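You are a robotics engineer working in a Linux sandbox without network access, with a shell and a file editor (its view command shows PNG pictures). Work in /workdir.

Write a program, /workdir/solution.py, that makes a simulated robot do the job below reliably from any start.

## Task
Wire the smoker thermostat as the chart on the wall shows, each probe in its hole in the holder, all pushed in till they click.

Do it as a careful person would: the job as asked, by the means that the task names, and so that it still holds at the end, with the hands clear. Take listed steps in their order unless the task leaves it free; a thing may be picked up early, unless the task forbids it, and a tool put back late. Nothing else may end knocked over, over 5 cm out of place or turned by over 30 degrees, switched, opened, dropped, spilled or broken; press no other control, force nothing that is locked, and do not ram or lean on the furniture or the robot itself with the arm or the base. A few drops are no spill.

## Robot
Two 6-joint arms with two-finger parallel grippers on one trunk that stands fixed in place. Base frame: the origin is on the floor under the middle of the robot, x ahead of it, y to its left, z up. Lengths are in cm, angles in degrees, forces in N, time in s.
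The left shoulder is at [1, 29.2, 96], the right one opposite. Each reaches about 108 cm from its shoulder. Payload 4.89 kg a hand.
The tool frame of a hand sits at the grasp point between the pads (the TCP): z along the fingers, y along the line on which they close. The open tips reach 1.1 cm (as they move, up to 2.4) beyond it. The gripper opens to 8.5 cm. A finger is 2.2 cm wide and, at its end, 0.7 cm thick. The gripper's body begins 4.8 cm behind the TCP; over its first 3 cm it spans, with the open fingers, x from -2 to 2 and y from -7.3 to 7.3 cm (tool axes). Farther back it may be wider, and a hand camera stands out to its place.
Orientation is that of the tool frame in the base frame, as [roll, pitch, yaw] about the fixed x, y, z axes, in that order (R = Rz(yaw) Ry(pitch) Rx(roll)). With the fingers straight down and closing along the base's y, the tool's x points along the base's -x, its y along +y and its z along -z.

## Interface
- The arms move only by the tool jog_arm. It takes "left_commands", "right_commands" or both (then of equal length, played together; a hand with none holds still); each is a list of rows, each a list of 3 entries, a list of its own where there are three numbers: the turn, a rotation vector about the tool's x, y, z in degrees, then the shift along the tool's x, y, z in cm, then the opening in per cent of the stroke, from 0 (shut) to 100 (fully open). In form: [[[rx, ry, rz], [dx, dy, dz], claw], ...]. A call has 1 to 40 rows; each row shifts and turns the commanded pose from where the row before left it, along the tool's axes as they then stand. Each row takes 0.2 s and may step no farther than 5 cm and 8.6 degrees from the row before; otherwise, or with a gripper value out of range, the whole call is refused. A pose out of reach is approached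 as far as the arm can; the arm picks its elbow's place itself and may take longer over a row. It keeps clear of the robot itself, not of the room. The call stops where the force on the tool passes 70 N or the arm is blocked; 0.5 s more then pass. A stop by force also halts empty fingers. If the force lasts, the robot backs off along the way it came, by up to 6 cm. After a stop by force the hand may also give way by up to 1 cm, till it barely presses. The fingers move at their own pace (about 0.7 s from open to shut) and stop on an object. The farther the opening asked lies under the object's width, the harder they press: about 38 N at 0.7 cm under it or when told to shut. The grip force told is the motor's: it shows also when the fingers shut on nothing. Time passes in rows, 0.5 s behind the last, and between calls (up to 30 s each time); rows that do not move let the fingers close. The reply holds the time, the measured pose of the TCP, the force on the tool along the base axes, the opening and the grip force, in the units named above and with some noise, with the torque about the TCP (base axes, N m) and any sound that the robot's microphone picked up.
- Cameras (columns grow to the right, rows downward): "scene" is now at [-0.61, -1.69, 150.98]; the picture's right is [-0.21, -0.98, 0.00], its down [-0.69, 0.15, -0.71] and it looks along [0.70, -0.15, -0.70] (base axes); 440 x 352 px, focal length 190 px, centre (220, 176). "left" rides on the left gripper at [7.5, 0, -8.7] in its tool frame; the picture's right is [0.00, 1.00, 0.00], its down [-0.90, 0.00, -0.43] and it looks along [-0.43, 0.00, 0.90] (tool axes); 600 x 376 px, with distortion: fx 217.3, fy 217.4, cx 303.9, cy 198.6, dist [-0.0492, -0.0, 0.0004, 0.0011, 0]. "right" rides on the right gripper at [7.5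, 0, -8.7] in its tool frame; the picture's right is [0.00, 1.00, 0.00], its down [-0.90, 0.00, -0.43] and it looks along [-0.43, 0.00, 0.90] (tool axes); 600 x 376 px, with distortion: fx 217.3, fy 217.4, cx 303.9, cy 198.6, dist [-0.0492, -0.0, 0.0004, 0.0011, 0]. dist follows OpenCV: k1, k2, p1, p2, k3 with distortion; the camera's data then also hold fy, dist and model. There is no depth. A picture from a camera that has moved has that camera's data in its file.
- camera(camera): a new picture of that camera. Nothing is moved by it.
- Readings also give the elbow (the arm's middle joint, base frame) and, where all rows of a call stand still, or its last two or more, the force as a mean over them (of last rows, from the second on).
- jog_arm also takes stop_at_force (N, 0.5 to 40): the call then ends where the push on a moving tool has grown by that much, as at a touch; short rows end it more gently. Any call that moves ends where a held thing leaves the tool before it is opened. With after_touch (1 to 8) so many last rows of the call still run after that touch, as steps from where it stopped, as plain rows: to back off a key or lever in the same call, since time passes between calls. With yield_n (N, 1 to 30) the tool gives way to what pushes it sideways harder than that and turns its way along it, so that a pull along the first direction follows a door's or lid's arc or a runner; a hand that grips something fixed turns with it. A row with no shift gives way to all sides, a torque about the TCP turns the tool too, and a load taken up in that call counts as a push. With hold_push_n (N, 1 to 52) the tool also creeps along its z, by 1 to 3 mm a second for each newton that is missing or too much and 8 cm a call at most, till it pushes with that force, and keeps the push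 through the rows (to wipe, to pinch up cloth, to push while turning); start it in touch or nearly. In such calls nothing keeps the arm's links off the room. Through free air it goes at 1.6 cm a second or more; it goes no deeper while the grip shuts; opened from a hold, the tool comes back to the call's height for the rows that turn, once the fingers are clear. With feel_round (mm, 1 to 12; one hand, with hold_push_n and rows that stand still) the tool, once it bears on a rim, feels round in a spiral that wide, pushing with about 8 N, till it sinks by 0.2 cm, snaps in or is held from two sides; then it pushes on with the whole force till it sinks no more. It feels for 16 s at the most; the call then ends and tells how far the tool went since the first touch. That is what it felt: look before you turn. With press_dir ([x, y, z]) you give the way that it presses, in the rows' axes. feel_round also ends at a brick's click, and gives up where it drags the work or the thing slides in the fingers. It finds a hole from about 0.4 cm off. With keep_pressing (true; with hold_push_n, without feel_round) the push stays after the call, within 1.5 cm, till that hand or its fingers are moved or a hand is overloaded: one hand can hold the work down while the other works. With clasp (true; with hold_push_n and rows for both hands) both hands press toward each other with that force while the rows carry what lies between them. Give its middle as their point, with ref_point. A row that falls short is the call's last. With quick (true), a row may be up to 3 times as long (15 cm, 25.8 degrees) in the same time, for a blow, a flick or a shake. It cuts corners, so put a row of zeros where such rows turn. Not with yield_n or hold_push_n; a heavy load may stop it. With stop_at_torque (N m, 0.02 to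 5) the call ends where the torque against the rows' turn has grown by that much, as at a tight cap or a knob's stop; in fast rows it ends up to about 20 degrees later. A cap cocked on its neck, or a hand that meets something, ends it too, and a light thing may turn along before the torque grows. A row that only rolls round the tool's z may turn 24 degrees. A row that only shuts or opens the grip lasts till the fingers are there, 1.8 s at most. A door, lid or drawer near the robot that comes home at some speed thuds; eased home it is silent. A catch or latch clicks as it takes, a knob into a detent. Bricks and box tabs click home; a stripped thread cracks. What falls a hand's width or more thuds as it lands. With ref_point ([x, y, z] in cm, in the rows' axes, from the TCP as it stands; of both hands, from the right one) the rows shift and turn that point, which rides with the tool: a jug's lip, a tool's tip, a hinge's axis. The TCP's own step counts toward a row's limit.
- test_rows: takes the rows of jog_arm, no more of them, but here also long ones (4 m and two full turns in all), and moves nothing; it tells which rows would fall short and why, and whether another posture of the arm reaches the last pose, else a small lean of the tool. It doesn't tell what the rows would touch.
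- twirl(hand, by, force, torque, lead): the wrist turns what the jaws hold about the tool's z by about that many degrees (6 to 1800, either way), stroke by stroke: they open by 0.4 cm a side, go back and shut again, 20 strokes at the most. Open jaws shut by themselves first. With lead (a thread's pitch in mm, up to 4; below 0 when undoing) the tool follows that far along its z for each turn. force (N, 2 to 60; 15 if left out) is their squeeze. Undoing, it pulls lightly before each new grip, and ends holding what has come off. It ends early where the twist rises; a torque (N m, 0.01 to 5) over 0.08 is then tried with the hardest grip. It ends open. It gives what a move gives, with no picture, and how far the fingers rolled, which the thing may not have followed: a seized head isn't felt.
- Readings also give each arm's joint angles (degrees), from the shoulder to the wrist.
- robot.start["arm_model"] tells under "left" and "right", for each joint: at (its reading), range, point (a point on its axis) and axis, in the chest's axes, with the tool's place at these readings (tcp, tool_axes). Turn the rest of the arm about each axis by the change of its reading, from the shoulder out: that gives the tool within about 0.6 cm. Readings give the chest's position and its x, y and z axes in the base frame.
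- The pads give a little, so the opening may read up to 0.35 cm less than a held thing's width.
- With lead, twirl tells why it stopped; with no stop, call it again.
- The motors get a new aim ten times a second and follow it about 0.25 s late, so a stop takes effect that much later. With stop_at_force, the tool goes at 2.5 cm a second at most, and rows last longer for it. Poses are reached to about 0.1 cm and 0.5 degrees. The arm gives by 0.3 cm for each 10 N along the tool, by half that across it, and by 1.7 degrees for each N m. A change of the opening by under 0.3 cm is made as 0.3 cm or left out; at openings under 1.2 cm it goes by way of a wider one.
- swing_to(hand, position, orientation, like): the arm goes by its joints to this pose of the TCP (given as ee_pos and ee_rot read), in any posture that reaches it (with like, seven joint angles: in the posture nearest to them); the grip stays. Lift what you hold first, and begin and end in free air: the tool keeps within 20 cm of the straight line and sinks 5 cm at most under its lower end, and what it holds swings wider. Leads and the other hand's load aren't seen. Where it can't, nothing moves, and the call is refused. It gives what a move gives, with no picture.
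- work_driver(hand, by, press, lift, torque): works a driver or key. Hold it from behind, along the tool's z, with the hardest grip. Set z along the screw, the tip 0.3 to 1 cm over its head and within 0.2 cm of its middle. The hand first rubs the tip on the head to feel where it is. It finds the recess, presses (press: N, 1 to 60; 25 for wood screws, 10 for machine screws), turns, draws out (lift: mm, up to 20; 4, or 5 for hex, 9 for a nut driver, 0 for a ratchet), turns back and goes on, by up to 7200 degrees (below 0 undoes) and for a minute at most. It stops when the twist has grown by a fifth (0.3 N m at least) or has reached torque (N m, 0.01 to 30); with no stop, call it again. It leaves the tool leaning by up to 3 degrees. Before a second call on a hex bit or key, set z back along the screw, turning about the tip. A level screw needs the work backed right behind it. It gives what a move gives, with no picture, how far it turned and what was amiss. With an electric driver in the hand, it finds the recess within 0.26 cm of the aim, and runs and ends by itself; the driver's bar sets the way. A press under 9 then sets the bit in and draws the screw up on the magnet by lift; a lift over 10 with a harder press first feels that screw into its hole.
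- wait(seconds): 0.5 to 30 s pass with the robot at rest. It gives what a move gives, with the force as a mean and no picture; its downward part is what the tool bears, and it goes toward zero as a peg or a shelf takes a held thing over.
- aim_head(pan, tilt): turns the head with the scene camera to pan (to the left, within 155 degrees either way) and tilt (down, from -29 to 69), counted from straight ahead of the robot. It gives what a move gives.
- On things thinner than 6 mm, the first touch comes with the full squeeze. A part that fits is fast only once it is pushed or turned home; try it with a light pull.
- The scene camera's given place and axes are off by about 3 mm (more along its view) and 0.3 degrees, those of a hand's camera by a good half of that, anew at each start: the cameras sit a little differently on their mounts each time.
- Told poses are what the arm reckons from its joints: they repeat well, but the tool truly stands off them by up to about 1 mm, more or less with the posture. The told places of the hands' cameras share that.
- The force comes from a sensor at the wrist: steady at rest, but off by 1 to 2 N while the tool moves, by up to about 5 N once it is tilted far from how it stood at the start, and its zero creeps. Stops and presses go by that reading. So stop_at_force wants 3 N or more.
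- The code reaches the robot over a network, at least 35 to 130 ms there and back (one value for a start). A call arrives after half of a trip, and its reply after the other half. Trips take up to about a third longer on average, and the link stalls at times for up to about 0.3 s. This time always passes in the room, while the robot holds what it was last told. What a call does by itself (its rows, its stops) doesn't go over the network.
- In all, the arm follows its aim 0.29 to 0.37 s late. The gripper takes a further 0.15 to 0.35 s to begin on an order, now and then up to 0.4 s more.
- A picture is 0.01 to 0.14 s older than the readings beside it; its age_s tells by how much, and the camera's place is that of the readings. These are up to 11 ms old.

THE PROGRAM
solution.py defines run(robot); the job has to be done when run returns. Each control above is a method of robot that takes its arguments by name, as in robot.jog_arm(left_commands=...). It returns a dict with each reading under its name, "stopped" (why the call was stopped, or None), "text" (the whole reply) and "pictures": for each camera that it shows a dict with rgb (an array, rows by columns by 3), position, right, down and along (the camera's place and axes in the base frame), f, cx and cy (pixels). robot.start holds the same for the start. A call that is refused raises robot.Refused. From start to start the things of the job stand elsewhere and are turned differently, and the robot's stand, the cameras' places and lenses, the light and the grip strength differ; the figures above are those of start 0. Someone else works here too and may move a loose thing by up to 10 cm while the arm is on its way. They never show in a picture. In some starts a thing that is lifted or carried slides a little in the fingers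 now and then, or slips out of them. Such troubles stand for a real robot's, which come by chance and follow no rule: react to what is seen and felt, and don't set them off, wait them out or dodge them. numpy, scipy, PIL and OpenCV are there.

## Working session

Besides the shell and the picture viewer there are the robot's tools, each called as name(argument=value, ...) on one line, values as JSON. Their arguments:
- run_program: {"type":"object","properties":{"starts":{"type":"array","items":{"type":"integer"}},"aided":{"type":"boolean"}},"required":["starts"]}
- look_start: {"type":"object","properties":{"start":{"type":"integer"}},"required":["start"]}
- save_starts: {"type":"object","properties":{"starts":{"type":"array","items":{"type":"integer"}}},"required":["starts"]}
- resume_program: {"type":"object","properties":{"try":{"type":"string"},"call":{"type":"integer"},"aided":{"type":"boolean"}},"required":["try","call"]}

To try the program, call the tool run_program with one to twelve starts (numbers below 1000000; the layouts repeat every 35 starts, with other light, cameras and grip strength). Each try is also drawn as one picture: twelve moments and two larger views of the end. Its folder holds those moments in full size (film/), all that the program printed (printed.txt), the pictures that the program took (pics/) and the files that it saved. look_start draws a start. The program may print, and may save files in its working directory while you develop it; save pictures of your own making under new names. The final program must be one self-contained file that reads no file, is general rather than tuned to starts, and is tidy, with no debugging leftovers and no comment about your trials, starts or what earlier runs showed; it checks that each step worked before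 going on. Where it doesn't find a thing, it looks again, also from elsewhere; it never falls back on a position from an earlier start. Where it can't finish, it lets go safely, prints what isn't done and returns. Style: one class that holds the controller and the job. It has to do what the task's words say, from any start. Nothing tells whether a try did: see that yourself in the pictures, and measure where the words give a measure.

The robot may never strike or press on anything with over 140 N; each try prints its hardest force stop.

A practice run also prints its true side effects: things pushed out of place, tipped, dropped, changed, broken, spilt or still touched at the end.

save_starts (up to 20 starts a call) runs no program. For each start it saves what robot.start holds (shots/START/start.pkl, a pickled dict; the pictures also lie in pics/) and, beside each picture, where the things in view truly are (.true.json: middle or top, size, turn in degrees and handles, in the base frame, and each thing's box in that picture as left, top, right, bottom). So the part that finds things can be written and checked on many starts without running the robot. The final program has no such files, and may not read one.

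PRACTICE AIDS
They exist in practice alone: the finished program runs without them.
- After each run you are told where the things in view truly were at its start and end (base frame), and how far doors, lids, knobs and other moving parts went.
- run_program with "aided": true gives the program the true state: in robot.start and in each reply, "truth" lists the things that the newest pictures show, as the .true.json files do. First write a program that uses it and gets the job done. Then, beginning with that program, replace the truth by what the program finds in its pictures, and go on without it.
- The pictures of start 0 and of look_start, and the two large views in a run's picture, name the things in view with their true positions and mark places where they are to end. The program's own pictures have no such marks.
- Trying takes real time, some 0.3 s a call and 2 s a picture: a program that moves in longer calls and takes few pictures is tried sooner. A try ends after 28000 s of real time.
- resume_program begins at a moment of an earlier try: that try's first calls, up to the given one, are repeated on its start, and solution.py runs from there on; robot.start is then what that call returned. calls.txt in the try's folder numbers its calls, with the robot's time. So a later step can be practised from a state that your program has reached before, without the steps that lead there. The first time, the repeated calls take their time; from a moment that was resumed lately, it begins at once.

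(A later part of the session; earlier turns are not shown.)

```bash
cd /workdir; sed -n 330,720p main.py
```

```text
    def open_bench(self, view, screens):
        """The pixels that show the bench top or what is on it, rather than the gripper or one of the screens."""
        rows, columns = np.indices(view.log.shape[:2])
        rays = self.rays(view, columns.ravel(), rows.ravel())
        points = view.eye + rays * (view.eye[2] - self.HANDLE_RADIUS) / np.maximum(-rays[:, 2:], 1e-3)
        seen = self.visible(view, points) & (self.distance(points, [self.BENCH]) < 0)
        for low, high in screens:
            planes = (np.array([np.subtract(low, 0.25), np.add(high, 0.25)])[:, None] - view.eye) / (rays + 1e-9)
            seen &= planes.min(0).max(1) > planes.max(0).min(1)
        return seen.reshape(rows.shape).astype(np.float32)

    def classify(self, view, with_seated=False):
        """Add to the view how much each pixel looks like each lead, judged against the wood round it."""
        view.bench = self.open_bench(view, self.DEVICES + ([] if with_seated else self.seated_plugs()))
        red, green, blue = np.moveaxis(view.log, -1, 0)
        features = np.dstack([red - green, blue - green, view.log.max(2)])
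        off = features - np.median(features[view.bench > 0], axis=0)
        wood = view.bench * (np.abs(off[..., 0]) < 0.09) * (np.abs(off[..., 1] + 0.03) < 0.15) * (off[..., 2] > -1.5)
        near = cv2.GaussianBlur(off * wood[..., None], (0, 0), 9) / (cv2.GaussianBlur(wood, (0, 0), 9) + 1e-4)[..., None]
        a, b, light = np.moveaxis(off - near, -1, 0)

        def ramp(value, low, high):
            return np.clip((value - low) / (high - low), 0, 1).astype(np.float32) * view.bench

        plain = ramp(a, -0.45, -0.33) * ramp(a, 0.2, 0.08) * ramp(b, 0.68, 0.54) * ramp(b, -0.25, -0.1)
        view.grey = np.clip(b, -0.1, 0.4).astype(np.float32) * plain
        view.dark = plain * ramp(light, -0.3, -0.75)
        sheen = ramp(b - a, 0.28, 0.4) * cv2.morphologyEx(view.dark, cv2.MORPH_CLOSE, np.ones((9, 9)))
        # Unless it is sharpened, a thin blue cable blurs with the wood into the hue of a white one.
        sharp = b + 2 * (b - cv2.GaussianBlur(b, (0, 0), 1.5))
        view.paint = {"red": ramp(a, 0.12, 0.5), "blue": ramp(sharp, 0.45, 0.7), "yellow": ramp(b, -0.1, -0.42),
                      "white": plain * ramp(b - a, 0.14, 0.42) * ramp(light, -0.35, -0.12),
                      "black": np.maximum(view.dark * ramp(b - a, 0.03, 0.25), sheen)}
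        view.clutter = np.max(list(view.paint.values()), axis=0)
        return view

    @staticmethod
    def foreign(view, colour):
        """How much each pixel looks like a coloured lead other than this one."""
        return np.max([view.paint[other] for other in ("red", "blue", "yellow") if other != colour], axis=0)

    def unveiled(self, view, colour):
        """A colour's layer, filled in from round about where another lead hides what is under it."""
        bare = 1 - cv2.dilate((self.foreign(view, colour) > 0.4).astype(np.float32), np.ones((3, 3)))
        around = cv2.GaussianBlur(view.paint[colour] * bare, (0, 0), 3) / (cv2.GaussianBlur(bare, (0, 0), 3) + 1e-2)
        return np.where(bare > 0, view.paint[colour], around)

    # ------------------------------------------------------------------ finding the sockets

    def find_battery(self, view):
        """The middle of the green battery's lower front edge, or None."""
        red, green, blue = np.moveaxis(view.log, -1, 0)
        # The camera's colour cast is taken from the wood, which makes up the warmest part of the picture.
        lit = green > np.median(green) - 1.0
        wood = lit & (red - blue > np.percentile((red - blue)[lit], 65))
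        cool, warm = (hue - np.median(hue[wood]) for hue in (green - red, green - blue))
        mask = (lit & (cool > 0.19) & (warm > -0.22)).astype(np.uint8)
        count, labels, stats, _ = cv2.connectedComponentsWithStats(cv2.morphologyEx(mask, cv2.MORPH_OPEN, np.ones((3, 3))))
        blobs = [labels == label for label in range(1, count) if stats[label, cv2.CC_STAT_AREA] > 150]
        for blob in sorted(blobs, key=lambda blob: -np.mean(cool[blob])):
            rays = self.rays(view, *np.nonzero(blob)[::-1])
            if rays[:, 2].max() > -0.1:
                continue
            foot, top = (view.eye + rays * (height - view.eye[2]) / rays[:, 2:] for height in (0.0, 8.5))
            front, back = np.percentile(foot[:, 0], 0.5), np.percentile(top[:, 0], 99.5)
            right, left = np.percentile(foot[foot[:, 0] < front + 2, 1], [1, 99])
            if 6.0 < left - right < 11 and 5.0 < back - front < 13:
                return np.array([front, (left + right) / 2, 0.0])
        return None

    def find_holes(self, view):
        """Rays to the dark round spots on the device fronts."""
        scale = 20
        face = self.raster(0.0, np.arange(-30, 34, 1 / scale), self.SOCKET_HEIGHT + np.arange(-3.5, 3.5, 1 / scale))
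        light = cv2.GaussianBlur(self.sample(view, view.log[..., 1], face), (0, 0), 0.1 * scale)
        turns = np.radians(np.arange(0, 360, 30))
        ring = [np.roll(light, np.round(0.7 * scale * np.array([np.cos(t), np.sin(t)])).astype(int), (0, 1)) for t in turns]
        spot = np.min(ring, axis=0) - light - (np.max(ring, axis=0) - np.min(ring, axis=0)) / 2
        clear = cv2.erode(self.visible(view, face).astype(np.uint8), np.ones((19, 19)), borderValue=0)
        holes = []
        for i, j in np.argwhere((spot == cv2.dilate(spot, np.ones((21, 21)))) & (spot > 0.08) & (clear > 0)):
            patch = np.s_[i - 9:i + 10, j - 9:j + 10]
            depth = light[patch].max() - light[patch]
            weight = np.maximum(depth - depth[9, 9] / 2, 0)
            holes.append(np.tensordot(weight, face[patch]) / weight.sum() - view.eye)
        return np.reshape([hole / np.linalg.norm(hole) for hole in holes], (-1, 3))

    def socket_place(self, name):
        return np.array([0.0, self.SOCKETS[name][0], self.SOCKET_HEIGHT])

    def anchors(self, colour):
        """The places of the sockets that a lead is already in."""
        return [self.socket_place(name) for name in self.CHART[colour] if name in self.seated]

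    def fit_sockets(self, views):
        """Shift and turn of the row of sockets that explain the holes in the views, or None."""
        sockets = np.array([self.socket_place(name) for name in self.SOCKETS])
        found = [(view.eye, ray) for view in views for ray in self.find_holes(view)]
        if len(found) < 6:
            return None
        eyes, rays = map(np.array, zip(*found))

        def misses(guess):
            turn = Rotation.from_euler("z", guess[3], degrees=True).as_matrix()
            along = rays @ turn
            start = (eyes - guess[:3]) @ turn
            gaps = (start - along * start[:, :1] / along[:, :1])[:, None, 1:] - sockets[:, 1:]
            return gaps[np.arange(len(gaps)), np.linalg.norm(gaps, axis=2).argmin(1)]

        guess = min(((0.3 * x, 0.3 * y, 0, 0) for x, y in product(range(-8, 9), range(-6, 7))),
                    key=lambda guess: np.minimum(np.linalg.norm(misses(guess), axis=1), 0.7).sum())
        guess = least_squares(lambda guess: misses(guess).ravel(), guess, loss="cauchy", f_scale=0.08).x
        matched = np.linalg.norm(misses(guess), axis=1) < 0.2
        return guess if matched.sum() >= 6 and abs(guess[2]) < 0.8 else None

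    def socket_views(self, hand, back):
        self.set_opening(hand, self.STROKE)
        for y in (21.0, 6.0) if hand == "left" else (-2.0, -16.0):
            if self.travel(hand, np.array([-back, y, 10.5]), self.attitude(0, 28)):
                yield self.centre_camera(hand, self.look(hand))

    def reframe(self, change):
        """Shift the bench frame by x and y and turn it by the last entry of the change."""
        self.origin = self.origin + self.axes @ [change[0], change[1], 0]
        self.axes = self.axes @ Rotation.from_euler("z", change[-1], degrees=True).as_matrix()
        self.aim = {hand: self.pose(hand) for hand in self.arms}

    def locate(self):
        """Set the bench frame: roughly by the green battery, then by the sockets themselves."""
        for x, y in ((58, 8), (54, 22), (54, -4), (45, 10)):
            self.travel("left", np.array([x, y, self.BENCH_HEIGHT + 27]) - self.origin, self.attitude(0, 25))
            battery = self.find_battery(self.look("left"))
            if battery is None:
                continue
            self.reframe(battery - [0, self.SOCKETS["BATTERY"][0], 0])
            fit = self.fit_sockets(self.socket_views("left", 11.0))
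            if fit is None:
                continue
            self.reframe(fit)
            # The other hand's camera errs in its own way, so the mean of the two is the better guess.
            fit = self.fit_sockets(self.socket_views("right", 9.0))
            if fit is not None:
                self.reframe(fit / 2)
            return
        raise RuntimeError("the sockets were not found")

    # ------------------------------------------------------------------ finding the ends of a lead

    def bench_map(self, centre, reach, height):
        """A grid of points at a height over the bench that takes in all within reach of the centre."""
        x = np.arange(max(centre[0] - reach - 4, -33), min(centre[0] + reach + 4, 21), self.MAP_STEP)
        y = np.arange(max(centre[1] - reach - 4, -56), min(centre[1] + reach + 4, 46), self.MAP_STEP)
        return self.raster(x, y, height)

    def band(self, heading, first, last, inner, outer):
        """A filter for a bench map: the mean over a strip on either side of a line with that heading."""
        dx, dy = np.mgrid[-24:25, -24:25] * self.MAP_STEP
        cos, sin, _ = self.direction(heading)
        along, across = dx * cos + dy * sin, np.abs(dy * cos - dx * sin)
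        inside = (along > first) & (along < last) & (across >= inner) & (across < outer)
        return inside / inside.sum()

    def peaks(self, bench, scores, centre, reach, least):
        """Cells of a bench map where scores, given for every ten degrees, peak; with the heading, best first."""
        best, flat = np.max(scores, axis=0), bench.reshape(-1, 3)
        free = (self.distance(flat, self.DEVICES) > 0.3) & (np.linalg.norm(flat[:, :2] - centre[:2], axis=1) < reach)
        best *= (free & (self.distance(flat, [self.BENCH]) < 0)).reshape(best.shape)
        cells = map(tuple, np.argwhere((best == cv2.dilate(best, np.ones((13, 13)))) & (best > least)))
        headings = self.wrap(10.0 * np.argmax(scores, axis=0))
        return [(cell, headings[cell]) for cell in sorted(cells, key=lambda cell: -best[cell])]

    def spot_ends(self, view, colour, centre, reach):
        """Rough places and headings of that colour's handles within reach of the centre."""
        bench = self.bench_map(centre, reach, self.HANDLE_RADIUS)
        paint, dark = (self.sample(view, layer, bench) for layer in (self.unveiled(view, colour), view.dark))
        scores = []
        for heading in range(0, 360, 10):
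            band = partial(self.band, heading)
            body = (band(-1.4, 1.4, 0, 0.55) - 0.8 * band(-1.4, 1.4, 0.95, 1.4) - 0.25 * band(1.9, 3.0, 0, 0.5)
                    + 0.15 * band(-3.8, -2.7, 0, 0.25))
            boot = 0.3 * band(-2.4, -1.6, 0, 0.3) - 0.15 * band(1.6, 2.4, 0, 0.3)
            scores.append(cv2.filter2D(paint, -1, body) + cv2.filter2D(dark, -1, boot))
        return [SimpleNamespace(colour=colour, place=bench[cell], heading=heading, pitch=0.0)
                for cell, heading in self.peaks(bench, scores, centre, reach, 0.45)[:4]]

    def cover(self, eye, rays, place, axis, blur):
        """How far the handle, the boot and the start of the cable each fill the pixels with these rays."""
        cos = rays @ axis
        sin = np.sqrt(np.maximum(1 - cos ** 2, 1e-4))
        across = np.abs(np.cross(rays, axis) @ (eye - place)) / sin
        along = ((eye - place) @ axis - cos * (rays @ (eye - place))) / sin

        def rod(first, last, radius):
            cap = np.abs(cos) * np.sqrt(np.maximum(radius ** 2 - across ** 2, 1e-3))
            past = np.abs(along - sin * (first + last) / 2) - sin * (last - first) / 2 - cap
            return (1 - np.tanh((across - radius) / blur)) * (1 - np.tanh(past / blur)) / 4

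        rear = -self.HANDLE - self.BOOT
        handle, boot = rod(-self.HANDLE, self.HANDLE, self.HANDLE_RADIUS), rod(rear, -self.HANDLE, self.BOOT_RADIUS)
        cable = rod(rear - 0.8, rear, self.CABLE_RADIUS)
        if (eye - place) @ axis < -self.HANDLE:
            return handle * (1 - boot) * (1 - cable), boot * (1 - cable), cable
        return handle, boot * (1 - handle), cable * (1 - boot) * (1 - handle)

    def refine(self, end, views):
        """Fit the end's outline to the views; with one view it is taken to lie flat."""
        patches = []
        for view in views:
            depth = np.linalg.norm(end.place - view.eye)
            (u, v), radius = self.project(view, end.place), int(4.0 * view.lens[0, 0] / depth)
            rows, columns = np.mgrid[-radius:radius + 1, -radius:radius + 1].reshape(2, -1) + [[int(v)], [int(u)]]
            rays = self.rays(view, columns, rows)
            wanted = np.sum(self.cover(view.eye, rays, end.place, self.direction(end.heading), 0.45), axis=0) > 0.03
            wanted &= view.bench[rows.clip(0, len(view.bench) - 1), columns.clip(0, len(view.bench.T) - 1)] > 0
            pixels = rows[wanted], columns[wanted]
            patches.append((view.eye, rays[wanted], self.unveiled(view, end.colour)[pixels], view.dark[pixels],
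                            1.2 * depth / view.lens[0, 0]))
        stiffness = 100.0 if len(views) == 1 else 0.5

        def misfit(guess):
            errors = [stiffness * np.array([4 * (guess[2] - self.HANDLE_RADIUS), guess[4] / 4])]
            for eye, rays, paint, dark, blur in patches:
                handle, boot, cable = self.cover(eye, rays, guess[:3], self.direction(*guess[3:]), blur)
                if end.colour == "black":
                    errors.append(handle + boot + cable - paint)
                else:
                    errors += [handle + cable - paint, 0.5 * (boot - dark) * (1 - handle)]
            return np.concatenate(errors)

        fit = least_squares(misfit, [*end.place, end.heading, end.pitch], x_scale=[1, 1, 1, 20, 20], max_nfev=20).x
        match = 1.0
        for eye, rays, paint, _, blur in patches:
            handle, boot, cable = self.cover(eye, rays, fit[:3], self.direction(*fit[3:]), blur)
            inside, outside = handle > 0.7, handle + boot + cable < 0.05
            match = min(match, paint[inside].mean() - paint[outside].mean() if inside.sum() > 40 and outside.any() else 0.0)
        if len(views) == 1:
            fit[2], fit[4] = self.HANDLE_RADIUS, 0.0
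        end = SimpleNamespace(colour=end.colour, place=fit[:3], heading=self.wrap(fit[3]), pitch=fit[4], match=match)
        end.long_pin = self.long_pin(views[-1], end)
        return end

    def long_pin(self, view, end):
        """How clearly a probe's thin grey rod stands out ahead of the handle."""
        along, across = np.linspace(3.2, 6.0, 12)[:, None, None], np.array([-0.6, 0.0, 0.6])[:, None]
        best = 0.0
        for heading in end.heading + np.arange(-8, 9):
            points = end.place + along * self.direction(heading, end.pitch) + across * self.direction(heading + 90)
            right, middle, left = self.sample(view, view.grey, points).T
            best = max(best, np.percentile(middle - np.minimum(left, right), 30))
        return best

    def find_ends(self, views, colour, centre, reach):
        ends = []
        for end in self.spot_ends(views[-1], colour, centre, reach):
            end = self.refine(end, views)
            if end.match > 0.5 and all(np.linalg.norm(end.place - other.place) > 1.2 for other in ends):
                ends.append(end)
        return sorted(ends, key=lambda end: -end.match)

    def spot_cable(self, view, end):
        """Places on an end's cable, each with the cable's heading and how far behind the end it lies."""
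        bench = self.bench_map(end.place, 16, self.CABLE_RADIUS)
        layer = np.maximum(self.unveiled(view, end.colour), view.dark * (end.colour == "black"))
        paint = self.sample(view, layer, bench)
        # The way from the boot is measured along the cable; where that doesn't show, it counts fivefold.
        rear = self.HANDLE + self.BOOT
        behind = rear + 5 * np.linalg.norm((bench - end.place + rear * self.direction(end.heading))[..., :2], axis=2)
        stride = 1.1 * self.MAP_STEP * np.clip(5 - 12 * paint, 1, 5)
        for _ in range(100):
            behind = np.minimum(behind, cv2.erode(behind, np.ones((3, 3))) + stride)
        spaced = (behind < 17) & (behind % 2 < 0.4) & (np.linalg.norm(bench - end.place, axis=2) > rear + 1.2)
        scores = [spaced * cv2.filter2D(paint, -1, self.band(turn, -1, 1, 0, 0.2) - self.band(turn, -1, 1, 0.4, 0.8))
                  for turn in range(0, 180, 10)]
        return [(bench[cell], heading, behind[cell]) for cell, heading in self.peaks(bench, scores, end.place, 16, 0.25)]

    def survey(self, hand, x, y):
        self.travel(hand, np.array([x, y, self.CRUISE]), self.attitude(0, 3))
        return self.classify(self.look(hand))

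    def look_down(self, hand, place):
        """A picture from straight above a place, in which cables that hang show where they are."""
        eye = np.array([min(place[0], -5.0), place[1], self.CRUISE + 7])
        poses = [(eye - rotation @ self.CAMERA, rotation) for rotation in (self.attitude(turn, 5) for turn in (0, 90, -90))]
        costs = [self.arm_cost(hand, *pose) + 9 * (pose[0][0] > 0) for pose in poses]
        self.travel(hand, *poses[np.argmin(np.add(costs, [0, 1, 1]))])
        return self.look(hand)

    def nearer_hand(self, y):
        return "left" if y + self.origin[1] > -4 else "right"

    def search(self, colour, count, failures):
        """Look from one place after another till that many loose ends of the lead are in view."""
        middle = np.mean([self.SOCKETS[name][0] for name in self.CHART[colour]])
        best = None, []
        for x, y in np.roll([(-12, 0), (-3, -14), (-17, 13), (-17, -8), (-3, 20)], failures // 3 * 2, axis=0):
            y = np.clip(middle + y, -26, 34)
            view = self.survey(self.nearer_hand(y), x, y)
            ends = self.find_ends([view], colour, np.array([x, y]), 34)[:count]
            best = max(best, (view, ends), key=lambda found: len(found[1]))
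            if len(ends) == count:
                break
        return best

    # ------------------------------------------------------------------ choosing a grip

    def share(self, view, layer, place, heading, along, across):
        """A picture layer's mean over a patch of bench that is given along and across a heading."""
        points = (np.array([place[0], place[1], 0.4]) + np.reshape(along, (-1, 1, 1)) * self.direction(heading)
                  + np.reshape(across, (-1, 1)) * self.direction(heading + 90))
        return np.mean(self.sample(view, layer, points))

    def grips(self, view, end):
        """Ways to take an end by its handle or cable, each with what speaks against it.

        The fingers come down at entry, along the end's axis, and slide from there to their place:
        that sweeps aside a loose cable which crosses the handle. A wired one would stay caught between them.
        Fingers that lean far go in along their own axis, and so reach under plugs that are in.
        """
        handle = end.place - self.GRIP_BACK * self.direction(end.heading, end.pitch)
        holds = [(handle, end.heading, 0.0, skew, 0.0) for skew in (0, -15, 15, -40, 40, -60, 60)]
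        holds += [(handle, end.heading, 0.0, 0, entry) for entry in (-2.5, -4.5, 3.0)]
        holds += [(*spot, skew, 0.0) for spot in self.spot_cable(view, end) for skew in (0, -45, 45)]
        pad, foreign = np.linspace(-1.3, 1.3, 11), self.foreign(view, end.colour)
        wired = np.max([view.paint[colour] * (colour != end.colour and bool(self.anchors(colour)))
                        for colour in self.CHART], axis=0)
        for (place, heading, behind, skew, entry), opening in product(holds, (2.2, 3.0, 4.2, 5.0)):
            if not 2.2 + abs(skew) / 22 * (not behind) <= opening <= 3.0 + abs(skew) / 30:
                continue
            share, gap = partial(self.share, view, place=place, heading=heading + skew), opening / 2
            reach = self.CABLE_RADIUS if behind else self.HANDLE_RADIUS
            swept = np.linspace(min(reach + 0.35 + abs(skew) / 40, gap), gap + 0.9, 6)
            trouble = (20 * share(view.clutter, along=pad + entry, across=np.r_[-swept, swept])
                       + 10 * share(view.clutter, along=pad, across=np.r_[-swept, swept])
                       + 20 * share(foreign, along=pad + entry, across=np.linspace(-1, 1, 9))
                       + min(15, 150 * share(wired, along=pad, across=np.linspace(-gap, gap, 13)))
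                       + abs(skew) / 15 + abs(entry) / 4 + 0.5 * abs(opening - 3))
            for flip, tilt in product((0, 180), [3.0] if behind else self.TILTS + self.SLANTS):
                pitch = 0.0 if behind else -end.pitch if flip else end.pitch
                rotation = self.attitude(heading + skew + flip, tilt + pitch)
                lowest = np.abs(rotation[2]) @ [1.1, gap + 0.7, self.FINGER_REACH]
                depth = max((place[2] - lowest - 0.06) / rotation[2, 2], 1.6)
                way_in = entry * self.direction(heading) if entry or tilt < 25 else -6 * rotation[:, 2]
                direct = not (behind or flip) and tilt in self.TILTS and abs(skew) < 20 and abs(pitch) < 30
                detour = 0 if direct else 8 + (2 + 0.25 * behind if behind else flip / 180)
                yield SimpleNamespace(
                    end=end, place=place, behind=behind, flip=flip, tilt=tilt, pitch=pitch, opening=opening, direct=direct,
                    heading=self.wrap(heading + skew + flip), rotation=rotation, position=place - depth * rotation[:, 2],
                    entry=way_in, cost=trouble + detour + abs(tilt - self.TILTS[0]) / 12)

    def plan(self, view, choices, daring, hands):
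        """The best grip for any of the (end, socket, cost) choices that an arm can carry out, or None."""
        options = []
        for end, socket, cost in choices:
            for grip in self.grips(view, end):
                grip.socket = socket
                grip.cost += cost / (1 + daring) + daring * self.random.random()
                options.append(grip)
        at_socket = {(hand, socket, tilt): self.arm_cost(hand, *self.seat_pose(socket, tilt))
                     for hand, (_, socket, _), tilt in product(hands, choices, self.TILTS)}
        best = None
        for grip in sorted(options, key=lambda grip: grip.cost):
            if best and grip.cost >= best.cost:
                break
            path = [grip.position + grip.entry + [0, 0, height] for height in np.linspace(0, self.HOVER, 4)]
            room = min(self.hand_clearance(position, grip.rotation, grip.opening) for position in [grip.position, *path])
            if room < 0.3:
                continue
            for hand in hands:
                cost = grip.cost + max(0.0, 1.0 - room) + 0.7 * (hand != self.working)
                cost += max(self.arm_cost(hand, grip.position + [0, 0, height], grip.rotation) for height in (0, 13))
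                direct = grip.direct and np.isfinite(at_socket[hand, grip.socket, grip.tilt])
                cost += at_socket[hand, grip.socket, grip.tilt] if direct else 8 * grip.direct
                if cost < (best.cost if best else np.inf):
                    best = SimpleNamespace(**{**vars(grip), "hand": hand, "cost": cost, "direct": direct})
        return best

    def choices(self, ends, sockets):
        """Each end with its socket and a cost: for a long way, and for laying its cable over the other end."""
        if len(sockets) == 1:
            pairs = product(ends, sockets)
        elif self.SOCKETS[sockets[1]][1] != self.PROBE:
            pairs = zip(sorted(ends, key=lambda end: end.place[1]), sockets)
        elif len(ends) == 2:
            pairs = zip(sorted(ends, key=lambda end: end.long_pin), sockets)
        else:
            pairs = [(end, sockets[int(end.long_pin > self.PROBE_SIGN)]) for end in ends]
        choices, pairs = [], list(pairs)
        for end, socket in pairs:
            y, goal, gap = end.place[1], self.SOCKETS[socket][0], np.inf
            for other, other_socket in pairs:
```

```bash
cd /workdir; sed -n 720,1092p main.py
```

```text
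            for other, other_socket in pairs:
                if other is not end:
                    tip = other.place + (self.HANDLE + self.SOCKETS[other_socket][1]) * self.direction(other.heading)
                    gap = np.min(np.sign(y - other.place[1]) * (goal - np.array([other.place[1], tip[1]])))
            choices.append((end, socket, abs(goal - y) / 10 + 1.5 * np.clip(6 - gap, 0, 15)))
        return choices

    # ------------------------------------------------------------------ handling

    def holding(self, hand):
        return 1.2 < self.state[hand + "_opening"] < 1.55

    def find_again(self, view, end, reach):
        """The end in another view, or None."""
        ends = self.find_ends([view], end.colour, end.place, reach)
        return min(ends, key=lambda seen: np.linalg.norm(seen.place - end.place), default=None)

    def approach(self, view, end, socket, grip, daring):
        """Choose the grip anew from straight above, then hover over it and check it; gives that grip or None."""
        hand, place = (grip.hand, grip.place) if grip else (self.nearer_hand(end.place[1]), end.place)
        above = self.classify(self.look_down(hand, place))
        seen = self.find_again(above, end, 2.0)
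        better = seen and self.plan(above, [(seen, socket, 0.0)], daring, list(self.arms))
        if better:
            view, end, grip = above, seen, better
        if not self.hover(grip):
            return None
        checked = self.check_grip(view, self.classify(self.look(grip.hand)), grip, daring)
        # An end that is half hidden may never pass the check, so after some failures the fingers try it anyway.
        grip = checked or (grip if daring else None)
        if grip:
            ahead = np.arange(2.2, self.SOCKETS[socket][1] + 2.0, 0.3)
            grip.covered = any(self.share(view, view.clutter, end.place, end.heading, along, [-0.9, -0.7, 0.7, 0.9]) > 0.3
                               for along in ahead)
        return grip

    def hover(self, grip):
        if grip:
            self.set_opening(grip.hand, grip.opening)
        return grip and self.travel(grip.hand, grip.position + [0, 0, self.HOVER], grip.rotation)

    def check_grip(self, view, close, grip, daring):
        """The grip as a close view bears it out or corrects it, or None."""
        end = grip.end
        if grip.behind:
            around = np.linspace(-0.5, 0.5, 5)
            return grip if self.share(close, close.paint[end.colour], grip.place, 0, around, around) > 0.1 else None
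        seen = self.find_again(close, end, 4.0)
        if seen is None:
            return None
        agree = np.linalg.norm(seen.place - end.place) < 0.9 and abs(self.wrap(seen.heading - end.heading)) < 12
        # The two views together show an end that its cable holds off the bench; a black one only roughly.
        raised = self.refine(end, [view, close])
        if raised.match > 0.5 and (raised.pitch < -6 or raised.place[2] > 1.1) and not (agree and end.colour == "black"):
            raised.place[2] = max(raised.place[2], self.HANDLE_RADIUS + self.HANDLE * abs(np.radians(raised.pitch)))
            grip = self.plan(view, [(raised, grip.socket, 0.0)], daring, [grip.hand])
            return grip if self.hover(grip) else None
        if not agree:
            return None
        change = (seen.place - end.place) / 2
        grip.place, grip.position = grip.place + change, grip.position + change
        return grip

    def pick(self, grip):
        """Close the fingers on the planned place; tells whether they hold something of the lead."""
        hand, landing = grip.hand, grip.position + grip.entry
        self.set_opening(hand, grip.opening)
        if not self.move(hand, landing + [0, 0, self.HOVER - 1.5], grip.rotation, guard=self.TOUCH):
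            return False
        self.move(hand, landing + [0, 0, 1.6], guard=self.TOUCH)
        if grip.entry.any():
            self.move(hand, landing + [0, 0, 0.2], guard=self.TOUCH, step=0.25)
            self.move(hand, grip.position + [0, 0, max(0.2, self.pose(hand)[0][2] - landing[2])], guard=self.TOUCH, step=0.4)
        self.move(hand, grip.position, guard=self.TOUCH, step=0.25)
        if np.linalg.norm(self.pose(hand)[0] - grip.position) > 0.6:
            return False
        self.set_opening(hand, 0.0)
        width = self.state[hand + "_opening"]
        if not (0.1 < width < 0.8 if grip.behind else 0.5 < width < grip.opening - 0.3) or self.wrong_colour(grip):
            self.set_opening(hand, grip.opening)
            return False
        # The pads centre the plug and line it up; the rest follows from where it lay.
        position, rotation = self.pose(hand)
        grip.held = (grip.place - position) @ rotation * [1, 0, 1]
        axis = self.direction(grip.heading, grip.pitch) @ rotation
        grip.tilt = np.degrees(np.arctan2(axis[2], -axis[0]))
        grip.direct &= self.holding(hand)
        return True

    def wrong_colour(self, grip):
        """Whether what is between the fingers plainly belongs to another lead."""
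        view = self.classify(self.look(grip.hand))
        foreign = self.foreign(view, grip.end.colour)
        return self.share(view, foreign, grip.place, grip.heading, np.linspace(-0.3, 1.8, 8), [-0.2, 0, 0.2]) > 0.7

    def carry(self, grip, place, heading, guard=None, step=3.0):
        """Bring the held point of the lead to a place, with the hand at that heading."""
        rotation = self.attitude(heading, grip.tilt)
        return self.move(grip.hand, place - rotation @ grip.held, rotation, guard or self.GUARD, step)

    def held_place(self, grip):
        position, rotation = self.pose(grip.hand)
        return position + rotation @ grip.held

    def lift_clear(self, grip):
        """Slip the end out from under any cable that crosses it, lift it, and draw back to where it can turn."""
        hand, pin = grip.hand, self.SOCKETS[grip.socket][1]
        ahead = self.direction(grip.heading + grip.flip)
        slip = -max(pin + 3.0, -grip.entry @ ahead) * ahead if grip.covered or grip.entry @ ahead < 0 else grip.entry
        grip.covered, grip.entry = False, np.zeros(3)
        position, rotation = self.aim[hand]
        while np.linalg.norm(slip) > 1 and self.hand_clearance(position + slip, rotation, 1.5) < 0.5:
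            slip = 0.7 * slip
        if np.linalg.norm(slip) > 1:
            if not (self.shift(hand, [0, 0, 0.25], guard=self.GUARD) and self.shift(hand, slip, guard=self.GUARD)):
                return False
        if not self.shift(hand, [0, 0, self.CARRY - self.held_place(grip)[2]], guard=self.GUARD):
            return False
        back = -(pin + 2.8) - self.held_place(grip)[0]
        return back > -0.5 or self.shift(hand, [back, 0, 0], guard=self.GUARD)

    def lower(self, grip, height):
        """Lower what is held till it is at that height or bears on something, and let it go."""
        hand = grip.hand
        drop = self.held_place(grip)[2] - height
        if drop < 2.5 or self.shift(hand, [0, 0, 1.5 - drop], guard=self.TOUCH):
            self.shift(hand, [0, 0, height - self.held_place(grip)[2]], guard=self.TOUCH, step=0.3)
        self.set_opening(hand, 3.0)

    def drag_back(self, grip):
        """Pull the held cable away from the devices, so that its end trails and points at them."""
        if self.shift(grip.hand, [0, 0, 4.0], guard=self.GUARD):
            x, y, z = self.held_place(grip)
            x = max(min(x - 5, -5 - self.SOCKETS[grip.socket][1] - grip.behind), -25)
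            goal = np.array([x, np.clip(y, -32, 32), z])
            for anchor in self.anchors(grip.end.colour):
                goal = anchor + (goal - anchor) * min(1, (self.CABLE_LENGTH - grip.behind) / np.linalg.norm(goal - anchor))
            self.carry(grip, goal, grip.heading)
        self.lower(grip, 0.5)

    def put_down(self, view, grip, wish, scatter):
        """Lay the held end on a free patch of bench near the wished (x, y, heading), where it is easy to take."""
        hand, pin = grip.hand, self.SOCKETS[grip.socket][1]
        heading = np.copysign(max(100.0, abs(grip.heading)), grip.heading) if grip.flip else wish[2]
        rotations = self.attitude(heading, grip.tilt), self.attitude(heading, self.TILTS[1])
        along, across, spots = np.arange(-3, pin + 2, 0.3), np.arange(-3, 3, 0.3), []
        for dx, dy in product(np.arange(-12, 7, 2.0), np.arange(-30, 31, 1.5)):
            x, y, _ = spot = np.array([wish[0] + dx, wish[1] + dy, self.HANDLE_RADIUS])
            tip = spot + (self.HANDLE + pin) * self.direction(heading + grip.flip)
            slack = all(np.linalg.norm(spot - anchor) < self.CABLE_LENGTH - 5 for anchor in self.anchors(grip.end.colour))
            if slack and -22 < x < -4 and -36 < y < 33 and self.distance(tip[None], self.DEVICES) > 2.5:
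                crowd = self.share(view, view.clutter, spot, heading + grip.flip, along, across)
                spots.append((scatter * (60 * crowd + self.random.random()) + np.hypot(1.4 * dx, dy) / 4, spot))
        for _, spot in sorted(spots, key=lambda spot: spot[0]):
            poses = [(spot - rotation @ grip.held, rotation) for rotation in rotations]
            if all(self.hand_clearance(*pose, 3.0) > 1 and self.arm_cost(hand, *pose) < 3 for pose in poses):
                if not (self.lift_clear(grip) and self.carry(grip, np.array([*spot[:2], self.CARRY]), heading)):
                    self.give_way(hand)
                break
        self.lower(grip, self.HANDLE_RADIUS + 0.05)

    def let_go(self, view, grip, wish, scatter):
        """Leave whatever the fingers hold where it will be easier to take."""
        if grip.behind:
            self.drag_back(grip)
        elif self.state[grip.hand + "_opening"] > 0.1:
            self.put_down(view, grip, wish, scatter)
        self.set_opening(grip.hand, 3.0)

    def socket_aim(self, socket):
        """A socket's place, corrected sideways by where the last plugs went in."""
        return self.socket_place(socket) + [0, np.mean(self.socket_shifts[-3:] or 0.0), 0]

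    def seat_pose(self, socket, tilt):
        """The hand's pose on the handle of a plug that is home."""
        rotation = self.attitude(0, tilt)
        return self.socket_aim(socket) - [self.HANDLE + self.GRIP_BACK, 0, 0] - 2.1 * rotation[:, 2], rotation

    def insert(self, grip):
        """Carry the held end to its socket, find the hole and push the end home; tells whether that worked."""
        hand, (y, pin), level = grip.hand, self.SOCKETS[grip.socket], grip.tilt
        # Where the held point is when the pin's tip is at the socket's mouth.
        length = self.GRIP_BACK + self.HANDLE + pin
        mouth = self.socket_aim(grip.socket) - [length, 0, 0]
        arrived = self.lift_clear(grip) and self.carry(grip, np.array([mouth[0] - 2.3, mouth[1], self.CARRY]), 0)
        grip.heading = self.heading_of(self.aim[hand][1])
        # A first touch on the plain front over the socket tells how far the pin stands out of the fingers.
        tries = [(0, 1.2, 0)] + [(side, up * (1 - length / self.PIVOT), up / self.PIVOT) for side, up in self.SEARCH]
        front = mouth[0] + 1.0
        for count, (*offset, turn) in enumerate(tries):
            grip.tilt = level + np.degrees(turn)
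            if not (arrived and self.holding(hand) and self.carry(grip, mouth + [-0.9, *offset], 0)):
                break
            self.clicked = False
            self.carry(grip, mouth + [1.7, *offset], 0, self.POKE, 0.15)
            reached = self.held_place(grip)[0]
            if reached > front + 0.15:
                if count and self.seat(grip, front):
                    self.socket_shifts.append(self.held_place(grip)[1] - y)
                    return True
                self.draw_back(grip, mouth[0] - 2.0)
                break
            front = min(front, reached)
            self.draw_back(grip, mouth[0] - 0.9)
        grip.tilt = level
        return False

    def draw_back(self, grip, x):
        self.shift(grip.hand, [x - self.held_place(grip)[0], 0, 0], guard=self.PUSH)

    def seat(self, grip, front):
        """Work a pin that has entered its hole home; tells whether it got there."""
        hand, pin, entered = grip.hand, self.SOCKETS[grip.socket][1], self.held_place(grip)
        for attempt in range(5):
            before = self.held_place(grip)[0]
            if attempt or before < front + min(pin - 0.8, 0.5):
                self.ease_in(hand)
            # A hand that has strayed is tipping the plug against the front: the pin isn't in the hole.
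            if np.linalg.norm((self.held_place(grip) - entered)[1:]) > 0.7:
                break
            way = front + pin - self.held_place(grip)[0]
            if way > 2.0 and not self.shift(hand, [way - 1.4, 0, 0], guard=self.PUSH / 2, step=0.3) and attempt < 2:
                continue
            if self.holding(hand) and self.push_home(hand, front + pin - self.held_place(grip)[0]):
                break
            # The fingers may have slid off the handle, or along it.
            if not self.holding(hand) or self.held_place(grip)[0] > front + pin - 0.1:
                self.doubtful.add(grip.socket)
                return self.press_again(hand, grip.socket)
            if attempt and self.held_place(grip)[0] < before + 0.15:
                break
        return self.clicked

    def ease_in(self, hand):
        """Free a pin that binds in its hole: the wrist circles and gives way under a light push."""
        inward = self.pose(hand)[1][0].tolist()
        self.jog(hand, [(np.zeros(3), np.zeros(3))] * 2, hold_push_n=self.POKE, feel_round=3, press_dir=inward)
        self.aim[hand] = self.pose(hand)

    def push_force(self, hand):
        return -(np.array(self.state[hand + "_contact_force"]) @ self.axes)[0]

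    def push_home(self, hand, way):
        """Push the plug on by the way that is left and firmly against its seat; tells whether it clicked."""
        self.shift(hand, [way + 1.2, 0, 0], guard=self.PUSH, step=0.15)
        for _ in range(2):
            if not (self.clicked or self.state["stopped"]) and self.push_force(hand) < self.PUSH - 2:
                self.shift(hand, [0.3, 0, 0], step=0.15)
        if self.push_force(hand) > 6:
            self.shift(hand, [-0.03 * (self.push_force(hand) - 4), 0, 0])
        return self.clicked

    def press_again(self, hand, socket):
        """Grip a plug that sticks in its socket and drive it home; tells whether one is there.

        The fingers may slide along the handle, so the last push is from the boot, against the handle's rear face.
        """
        poses = [self.seat_pose(socket, tilt) for tilt in self.TILTS[::-1]]
        position, rotation = min(poses, key=lambda pose: np.isinf(self.arm_cost(hand, *pose)))
        for back in (0.6 * self.SOCKETS[socket][1], 3.0):
            self.set_opening(hand, 2.5)
            if np.linalg.norm((self.aim[hand][0] - position)[1:]) > 1.5:
                self.travel(hand, position - [back, 0, 0] - 6 * rotation[:, 2], rotation)
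            self.move(hand, position - [back, 0, 0] + 0.7 * rotation[:, 2], rotation, guard=self.TOUCH, step=0.4)
            self.set_opening(hand, 0.0)
            width = self.state[hand + "_opening"]
            if width < 0.5:
                return False
            self.clicked = False
            if self.push_home(hand, back if width > 1.1 else 0.5) or width < 1.1:
                break
        return True

    def secure(self, socket):
        """Make sure of a plug that may have come loose; tells whether it is in its socket."""
        pose = self.seat_pose(socket, self.TILTS[0])
        hand = min(self.arms, key=lambda hand: self.arm_cost(hand, *pose) + 0.7 * (hand != self.working))
        found = self.press_again(hand, socket)
        self.set_opening(hand, 2.5)
        return found

    # ------------------------------------------------------------------ the job

    def take(self, view, choices, failures):
        """Pick up one of the ends, more freely after each failure; gives the grip or None."""
        if not choices:
            return None
        daring = 2.0 * max(0, failures - 1)
        grip = self.plan(view, choices, daring, list(self.arms))
        end, socket = (grip.end, grip.socket) if grip else choices[failures % len(choices)][:2]
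        grip = self.approach(view, end, socket, grip, daring)
        return grip if grip and self.pick(grip) else None

    def make_room(self, colour):
        """Lay a lead's ends beyond the right end of the row, where no wired lead will hang over them."""
        for rank, wish in enumerate(self.SIDING):
            for failures in range(3):
                view, ends = self.search(colour, 2, failures)
                choices = sorted(self.choices(ends, self.CHART[colour]), key=lambda choice: choice[0].place[1])
                if len(choices) < 2 or choices[1][0].place[1] < self.SIDING[1][1] + 2:
                    return
                if choices[rank][0].place[1] < wish[1] + 2:
                    break
                grip = self.take(view, [choices[rank]], failures)
                if grip:
                    self.let_go(view, grip, wish, scatter=0.05)
                    if not grip.behind:
                        break

    def wire(self, colour):
        """Put both ends of a lead into their sockets."""
        failures = 0
        while failures < 8:
            sockets = [name for name in self.CHART[colour] if name not in self.seated]
            if not sockets:
                return
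            view, ends = self.search(colour, len(sockets), failures)
            grip = self.take(view, self.choices(ends, sockets), failures)
            if grip is None:
                failures += 1 if ends else 4
            elif grip.direct and self.insert(grip):
                self.set_opening(grip.hand, 2.5)
                self.seated.add(grip.socket)
                print(f"{colour} lead: pushed into {grip.socket}")
                failures = 0
            else:
                failures += 1
                # A long way would fold or cross the cable, so the end comes nearer to its socket only by degrees.
                (goal, pin), (x, y, _) = self.SOCKETS[grip.socket], self.held_place(grip)
                y += np.clip(goal - y, -2 * failures, 2 * failures)
                self.let_go(view, grip, (np.clip(x, -16, -7 - pin / 2), y, 0.0), scatter=1.0)

    def inspect(self):
        """Look at the plugs from above; gives the sockets at which the right colour shows."""
        handle = self.raster(np.linspace(-2.8, -1.8, 6), np.linspace(-0.35, 0.35, 5), 0.3)
        shown = set()
        for y in (-15.0, 2.0, 20.0):
            view = self.classify(self.look_down(self.nearer_hand(y), np.array([-8.5, y, 0.0])), with_seated=True)
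            shown |= {name for colour, names in self.CHART.items() for name in names
                      if self.sample(view, view.paint[colour], self.socket_place(name) + handle).mean() > 0.4}
        return shown

    def withdraw(self, hand):
        """Set down anything that the hand still holds and take the hand away."""
        if not self.opening[hand]:
            self.shift(hand, [0, 0, 2.8 - self.pose(hand)[0][2]], guard=self.TOUCH, step=0.3)
            self.set_opening(hand, 3.0)
        self.park(hand)

    def run(self):
        try:
            self.locate()
            self.make_room("yellow")
            for _ in range(3):
                for colour in self.CHART:
                    self.wire(colour)
                shown = self.inspect()
                doubtful, self.doubtful = self.doubtful | (shown ^ self.seated), set()
                secured = {name for name in self.SOCKETS if name in doubtful and self.secure(name)}
                self.seated = (self.seated & shown) | secured
                if len(self.seated) == len(self.SOCKETS) and not self.doubtful:
                    break
        except (RuntimeError, ValueError, self.robot.Refused) as trouble:
            print("stopped:", trouble)
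        if self.working:
            self.withdraw(self.working)
        missing = [f"{colour} lead in {name}" for colour, names in self.CHART.items() for name in names
                   if name not in self.seated]
        print("not done: " + ", ".join(missing) if missing else "all five leads are wired")


def run(robot):
    ThermostatWiring(robot).run()
```

```bash
cd /workdir; cat tmp/dev.py; cat tmp/sum.py; cat tmp/ent.py
```

```text
# ---------------------------------------------------------------- dev layer (not part of the final program)
import pickle, traceback, time
np.set_printoptions(precision=2, suppress=True, linewidth=200)
LOG = open("log.txt", "w")
def log(*a):
    print(*a, file=LOG, flush=True)

class Spy:
    def __init__(s, robot):
        s.r = robot; s.start = robot.start; s.Refused = robot.Refused; s.n = 0; s.pic = -1; s.truth = None
    def __getattr__(s, name):
        f = getattr(s.r, name)
        def call(**k):
            r = f(**k); s.n += 1
            for line in str(r.get("text", "")).split("\n"):
                if "leant" in line: log("   LEAN", f"#{s.n}", line)
            if s.n == 750: raise RuntimeError('dev limit')
            if name == "camera":
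                s.pic += 1; s.last = r; s.truth = r.get("truth")
            return r
        return call

def true_ends(c):
    o = []
    T = c.robot.truth
    if isinstance(T, dict): T = T.get("things", [])
    for t in T or []:
        col, k = (t["name"].split() + [""])[:2]
        if k in ("plug", "probe"):
            h = np.radians(t["yaw"] + 90); d = np.array([np.cos(h), np.sin(h), 0]); pin = round(t["size"][2] - 4, 1)
            for sg in (1, -1):
                o.append(dict(col=col, pin=pin, c=(np.array(t["centre"]) + sg * d * (1 - pin) / 2 - c.origin) @ c.axes, h=t["yaw"] + 90 * sg, tilt=t["tilt"]))
    return o

def show(x):
    if isinstance(x, SimpleNamespace) and hasattr(x, "rotation"):
        return (f"grip[{getattr(x,'hand','?')} {x.end.colour}->{getattr(x,'socket','?')} at {x.place} h{x.heading:.0f} skew{ThermostatWiring.wrap(x.heading-x.flip-x.end.heading):.0f} t{x.tilt:.0f} "
                f"en{np.linalg.norm(x.entry):.1f} cov{getattr(x,'covered','?')} flip{x.flip} behind{x.behind} op{x.opening} direct{int(x.direct)} cost{x.cost:.1f}]")
    if isinstance(x, SimpleNamespace) and hasattr(x, "match"):
        return f"end[{x.colour} {x.place} h{x.heading:.0f} p{x.pitch:.0f} m{x.match:.2f} pin{x.long_pin:.2f}]"
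    if isinstance(x, SimpleNamespace): return "view"
    if isinstance(x, (list, tuple)): return "(" + ", ".join(map(show, x)) + ")"
    return str(x)

class Dev(ThermostatWiring):
    def jog(s, hand, steps, **o):
        ok = super().jog(hand, steps, **o)
        p, R = s.pose(hand); st = s.state
        log(f"   . #{s.robot.n} t{st['clock']:.0f} {hand[0]} n{len(steps)} g{o.get('stop_at_force','-')} p{p} h{np.degrees(np.arctan2(-R[0,1],R[1,1])):.0f} F{np.round(st[hand+'_contact_force'],1)} op{st[hand+'_opening']:.2f}",
            ("STOP " + (str(st["stopped"])[:60] if "force on the tool change" in str(st["stopped"]) else str(st["stopped"]))) if st["stopped"] else "", st.get("heard") or "")
        return ok
    def look(s, hand):
        v = super().look(hand)
        v.id = s.robot.pic
        pickle.dump(dict(pic=s.robot.last["pictures"][hand], hand=hand, state={k: x for k, x in s.state.items() if k not in ("pictures",)},
                         origin=s.origin, axes=s.axes, seated=set(s.seated), truth=s.robot.truth), open(f"v{v.id:03d}.pkl", "wb"))
        log(f"  look v{v.id:03d} #{s.robot.n} {hand} {v.tool[0]}")
        return v
    def sight(s, grip, y, z):
        if z == 1.2:
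            v = s.look(grip.hand); hp = s.held_place(grip)
            T = [t for t in true_ends(s) if t["col"] == grip.end.colour and abs(s.wrap(t["h"])) < 90]
            if T:
                t = min(T, key=lambda t: np.linalg.norm(t["c"] - hp))
                log("  inhand", grip.socket, "off", t["c"] - hp - [s.GRIP_BACK, 0, 0], "h", s.wrap(t["h"]), "tilt", t["tilt"])
    def note(s, x):
        log('  shares', {k: round(float(v), 2) for k, v in x.items()})
    def find_ends(s, views, colour, *a):
        E = super().find_ends(views, colour, *a)
        T = [t for t in true_ends(s) if t["col"] == colour]
        for e in E:
            x = ""
            if T:
                t = min(T, key=lambda t: np.linalg.norm(t["c"] - e.place) + abs(s.wrap(e.heading - t["h"])) / 200)
                x = f"true pin{t['pin']} err{e.place - t['c']} dh{s.wrap(e.heading - t['h']):.0f} tilt{t['tilt']}"
            log("  found", show(e), x)
        if not E: log("  found nothing", colour, [(t["c"], t["h"]) for t in T])
        return E

def traced(name):
    base = getattr(ThermostatWiring, name)
    def f(s, *a, **k):
        if name not in QUIET: log(f"> {name} #{s.robot.n}", *map(show, a))
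        r = base(s, *a, **k)
        log(f"< {name} #{s.robot.n}", show(r))
        return r
    setattr(Dev, name, f)
QUIET = ("plan", "fit_sockets", "find_battery", "approach", "pick", "push_home")
for name in "make_room wire search plan approach pick insert push_home put_down fit_sockets find_battery locate inspect press_again secure drag_back seat ease_in".split():
    if hasattr(ThermostatWiring, name): traced(name)

def run(robot):
    c = Dev(Spy(robot))
    try:
        c.run()
    except Exception:
        traceback.print_exc(); log(traceback.format_exc())
    log("origin", c.origin, c.socket_shifts)
    print("calls", c.robot.n, "pics", c.robot.pic + 1, "clock", c.state["clock"])
import sys,re,glob
for d in sorted(sum([glob.glob(f'/workdir/runs/{a}*') for a in sys.argv[1:]],[])):
    L=open(d+'/log.txt').read().split('\n'); out=[]; pokes=0
    for l in L:
        if l.startswith('> make_room') : out.append('| room')
        if l.startswith('> wire') : out.append('| '+l.split()[-1][:3])
        if l.startswith('< plan') and l.endswith('None'): out.append('noplan')
        if l.startswith('< approach') and l.endswith('None'): out.append('APP'+l.split()[2])
        if l.startswith('< pick') and l.endswith('False'): out.append('PICK'+l.split()[2])
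        if l.startswith('> put_down'): out.append('put'+l.split()[2])
        if l.startswith('> drag_back'): out.append('drag'+l.split()[2])
        if l.startswith('< search') and l.endswith('())'): out.append('NOTFOUND'+l.split()[2])
        if l.startswith('> insert'):
            pokes=0; m=re.search(r'->(\w+ ?[ABC]?) .*\] h(-?\d+) skew(-?\d+) t(?:-?\d+) en([\d.]+) cov(\w+)',l); name=m[1].split()[-1][:3]+f'(h{m[2]}'+(f' s{m[3]}' if m[3] not in('0','-0') else '')+(f' e{m[4]}' if m[4]!='0.0' else '')+(' c' if m[5]=='True' else '')+')'
        if ' g9.0 ' in l: pokes+=1
        if l.startswith('< insert'): out.append(name+(f'x{pokes}' if pokes!=2 else '')+('' if l.endswith('True') else 'FAIL'+l.split()[2]))
        if 'STOP' in l and 'sank' not in l and (' g6.0 ' in l or ' g- ' in l): out.append('snag'+l.split()[1])
        if l.endswith('pop'): out.append('POP'+l.split()[1])
        if l.startswith('< secure'): out.append('P' if l.endswith('True') else 'Pgone')
        if l.startswith('> ease_in'): out.append('feel'+l.split()[2])
        if l.startswith('> press_again') and not prev.startswith('> secure'): out.append('again'+l.split()[2])
        prev=l
        if l.startswith('> inspect'): out.append('| insp')
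        if l.startswith('DROP'): out.append('DROP'+l.split()[1])
        if 'LEAN' in l: out.append('LEAN'+l.split()[1])
        if l.startswith('< push_from_behind'): out.append('behind'+l.split()[2]+l.split()[3][0])
        if 'left the tool' in l: out.append('SLIP'+l.split()[1])
        if 'Traceback' in l: out.append('CRASH')
    s=' '.join(out); s=re.sub(r'(\| (blu|yel|red|whi|bla) )+(?=\| )','',s)
    print(d.split('/')[-1],s,'==',open(d+'/printed.txt').read().strip().split('\n')[-2:])
import re,glob,sys,os,numpy as np
S=[]
for d in sorted(sum([glob.glob(f'runs/{a}_*') for a in sys.argv[1:]],[])):
    L=open(d+'/log.txt').read().split('\n')
    for i,l in enumerate(L):
        if l.startswith('> seat'):
            j=i
            while not L[j].startswith('< seat'): j+=1
            if any('DROP' in x for x in L[i-12:i]): continue
            front=float(l.split()[-1]); t=float(re.search(r' t(-?\d+) en',l)[1]); name=re.search(r'->(\w+ ?[ABC]?) ',l)[1]
            X=lambda x: float(re.search(r'p\[ *(-?[\d.]+)',x)[1])+2.1*np.sin(np.radians(t))-front
            e=X(L[i-1]); seq=[]
            for k in range(i+1,j):
                if L[k].startswith('   .'): seq.append(('E' if L[k-1].startswith('> ease') else '')+f'{X(L[k]):.1f}'+('!' if 'snap' in L[k] else ''))
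            S.append(('HOLDER' in name,e))
            if any(s[0]=='E' for s in seq) or 'False' in L[j]: print(os.path.basename(d),name,f'{e:.2f}',*seq[:9],L[j].split()[-1])
S=np.array(S)
for p in (0,1): print('probe' if p else 'short',(S[:,0]==p).sum(),np.percentile(S[S[:,0]==p,1],[2,5,10,25,50,90]).round(2))
```

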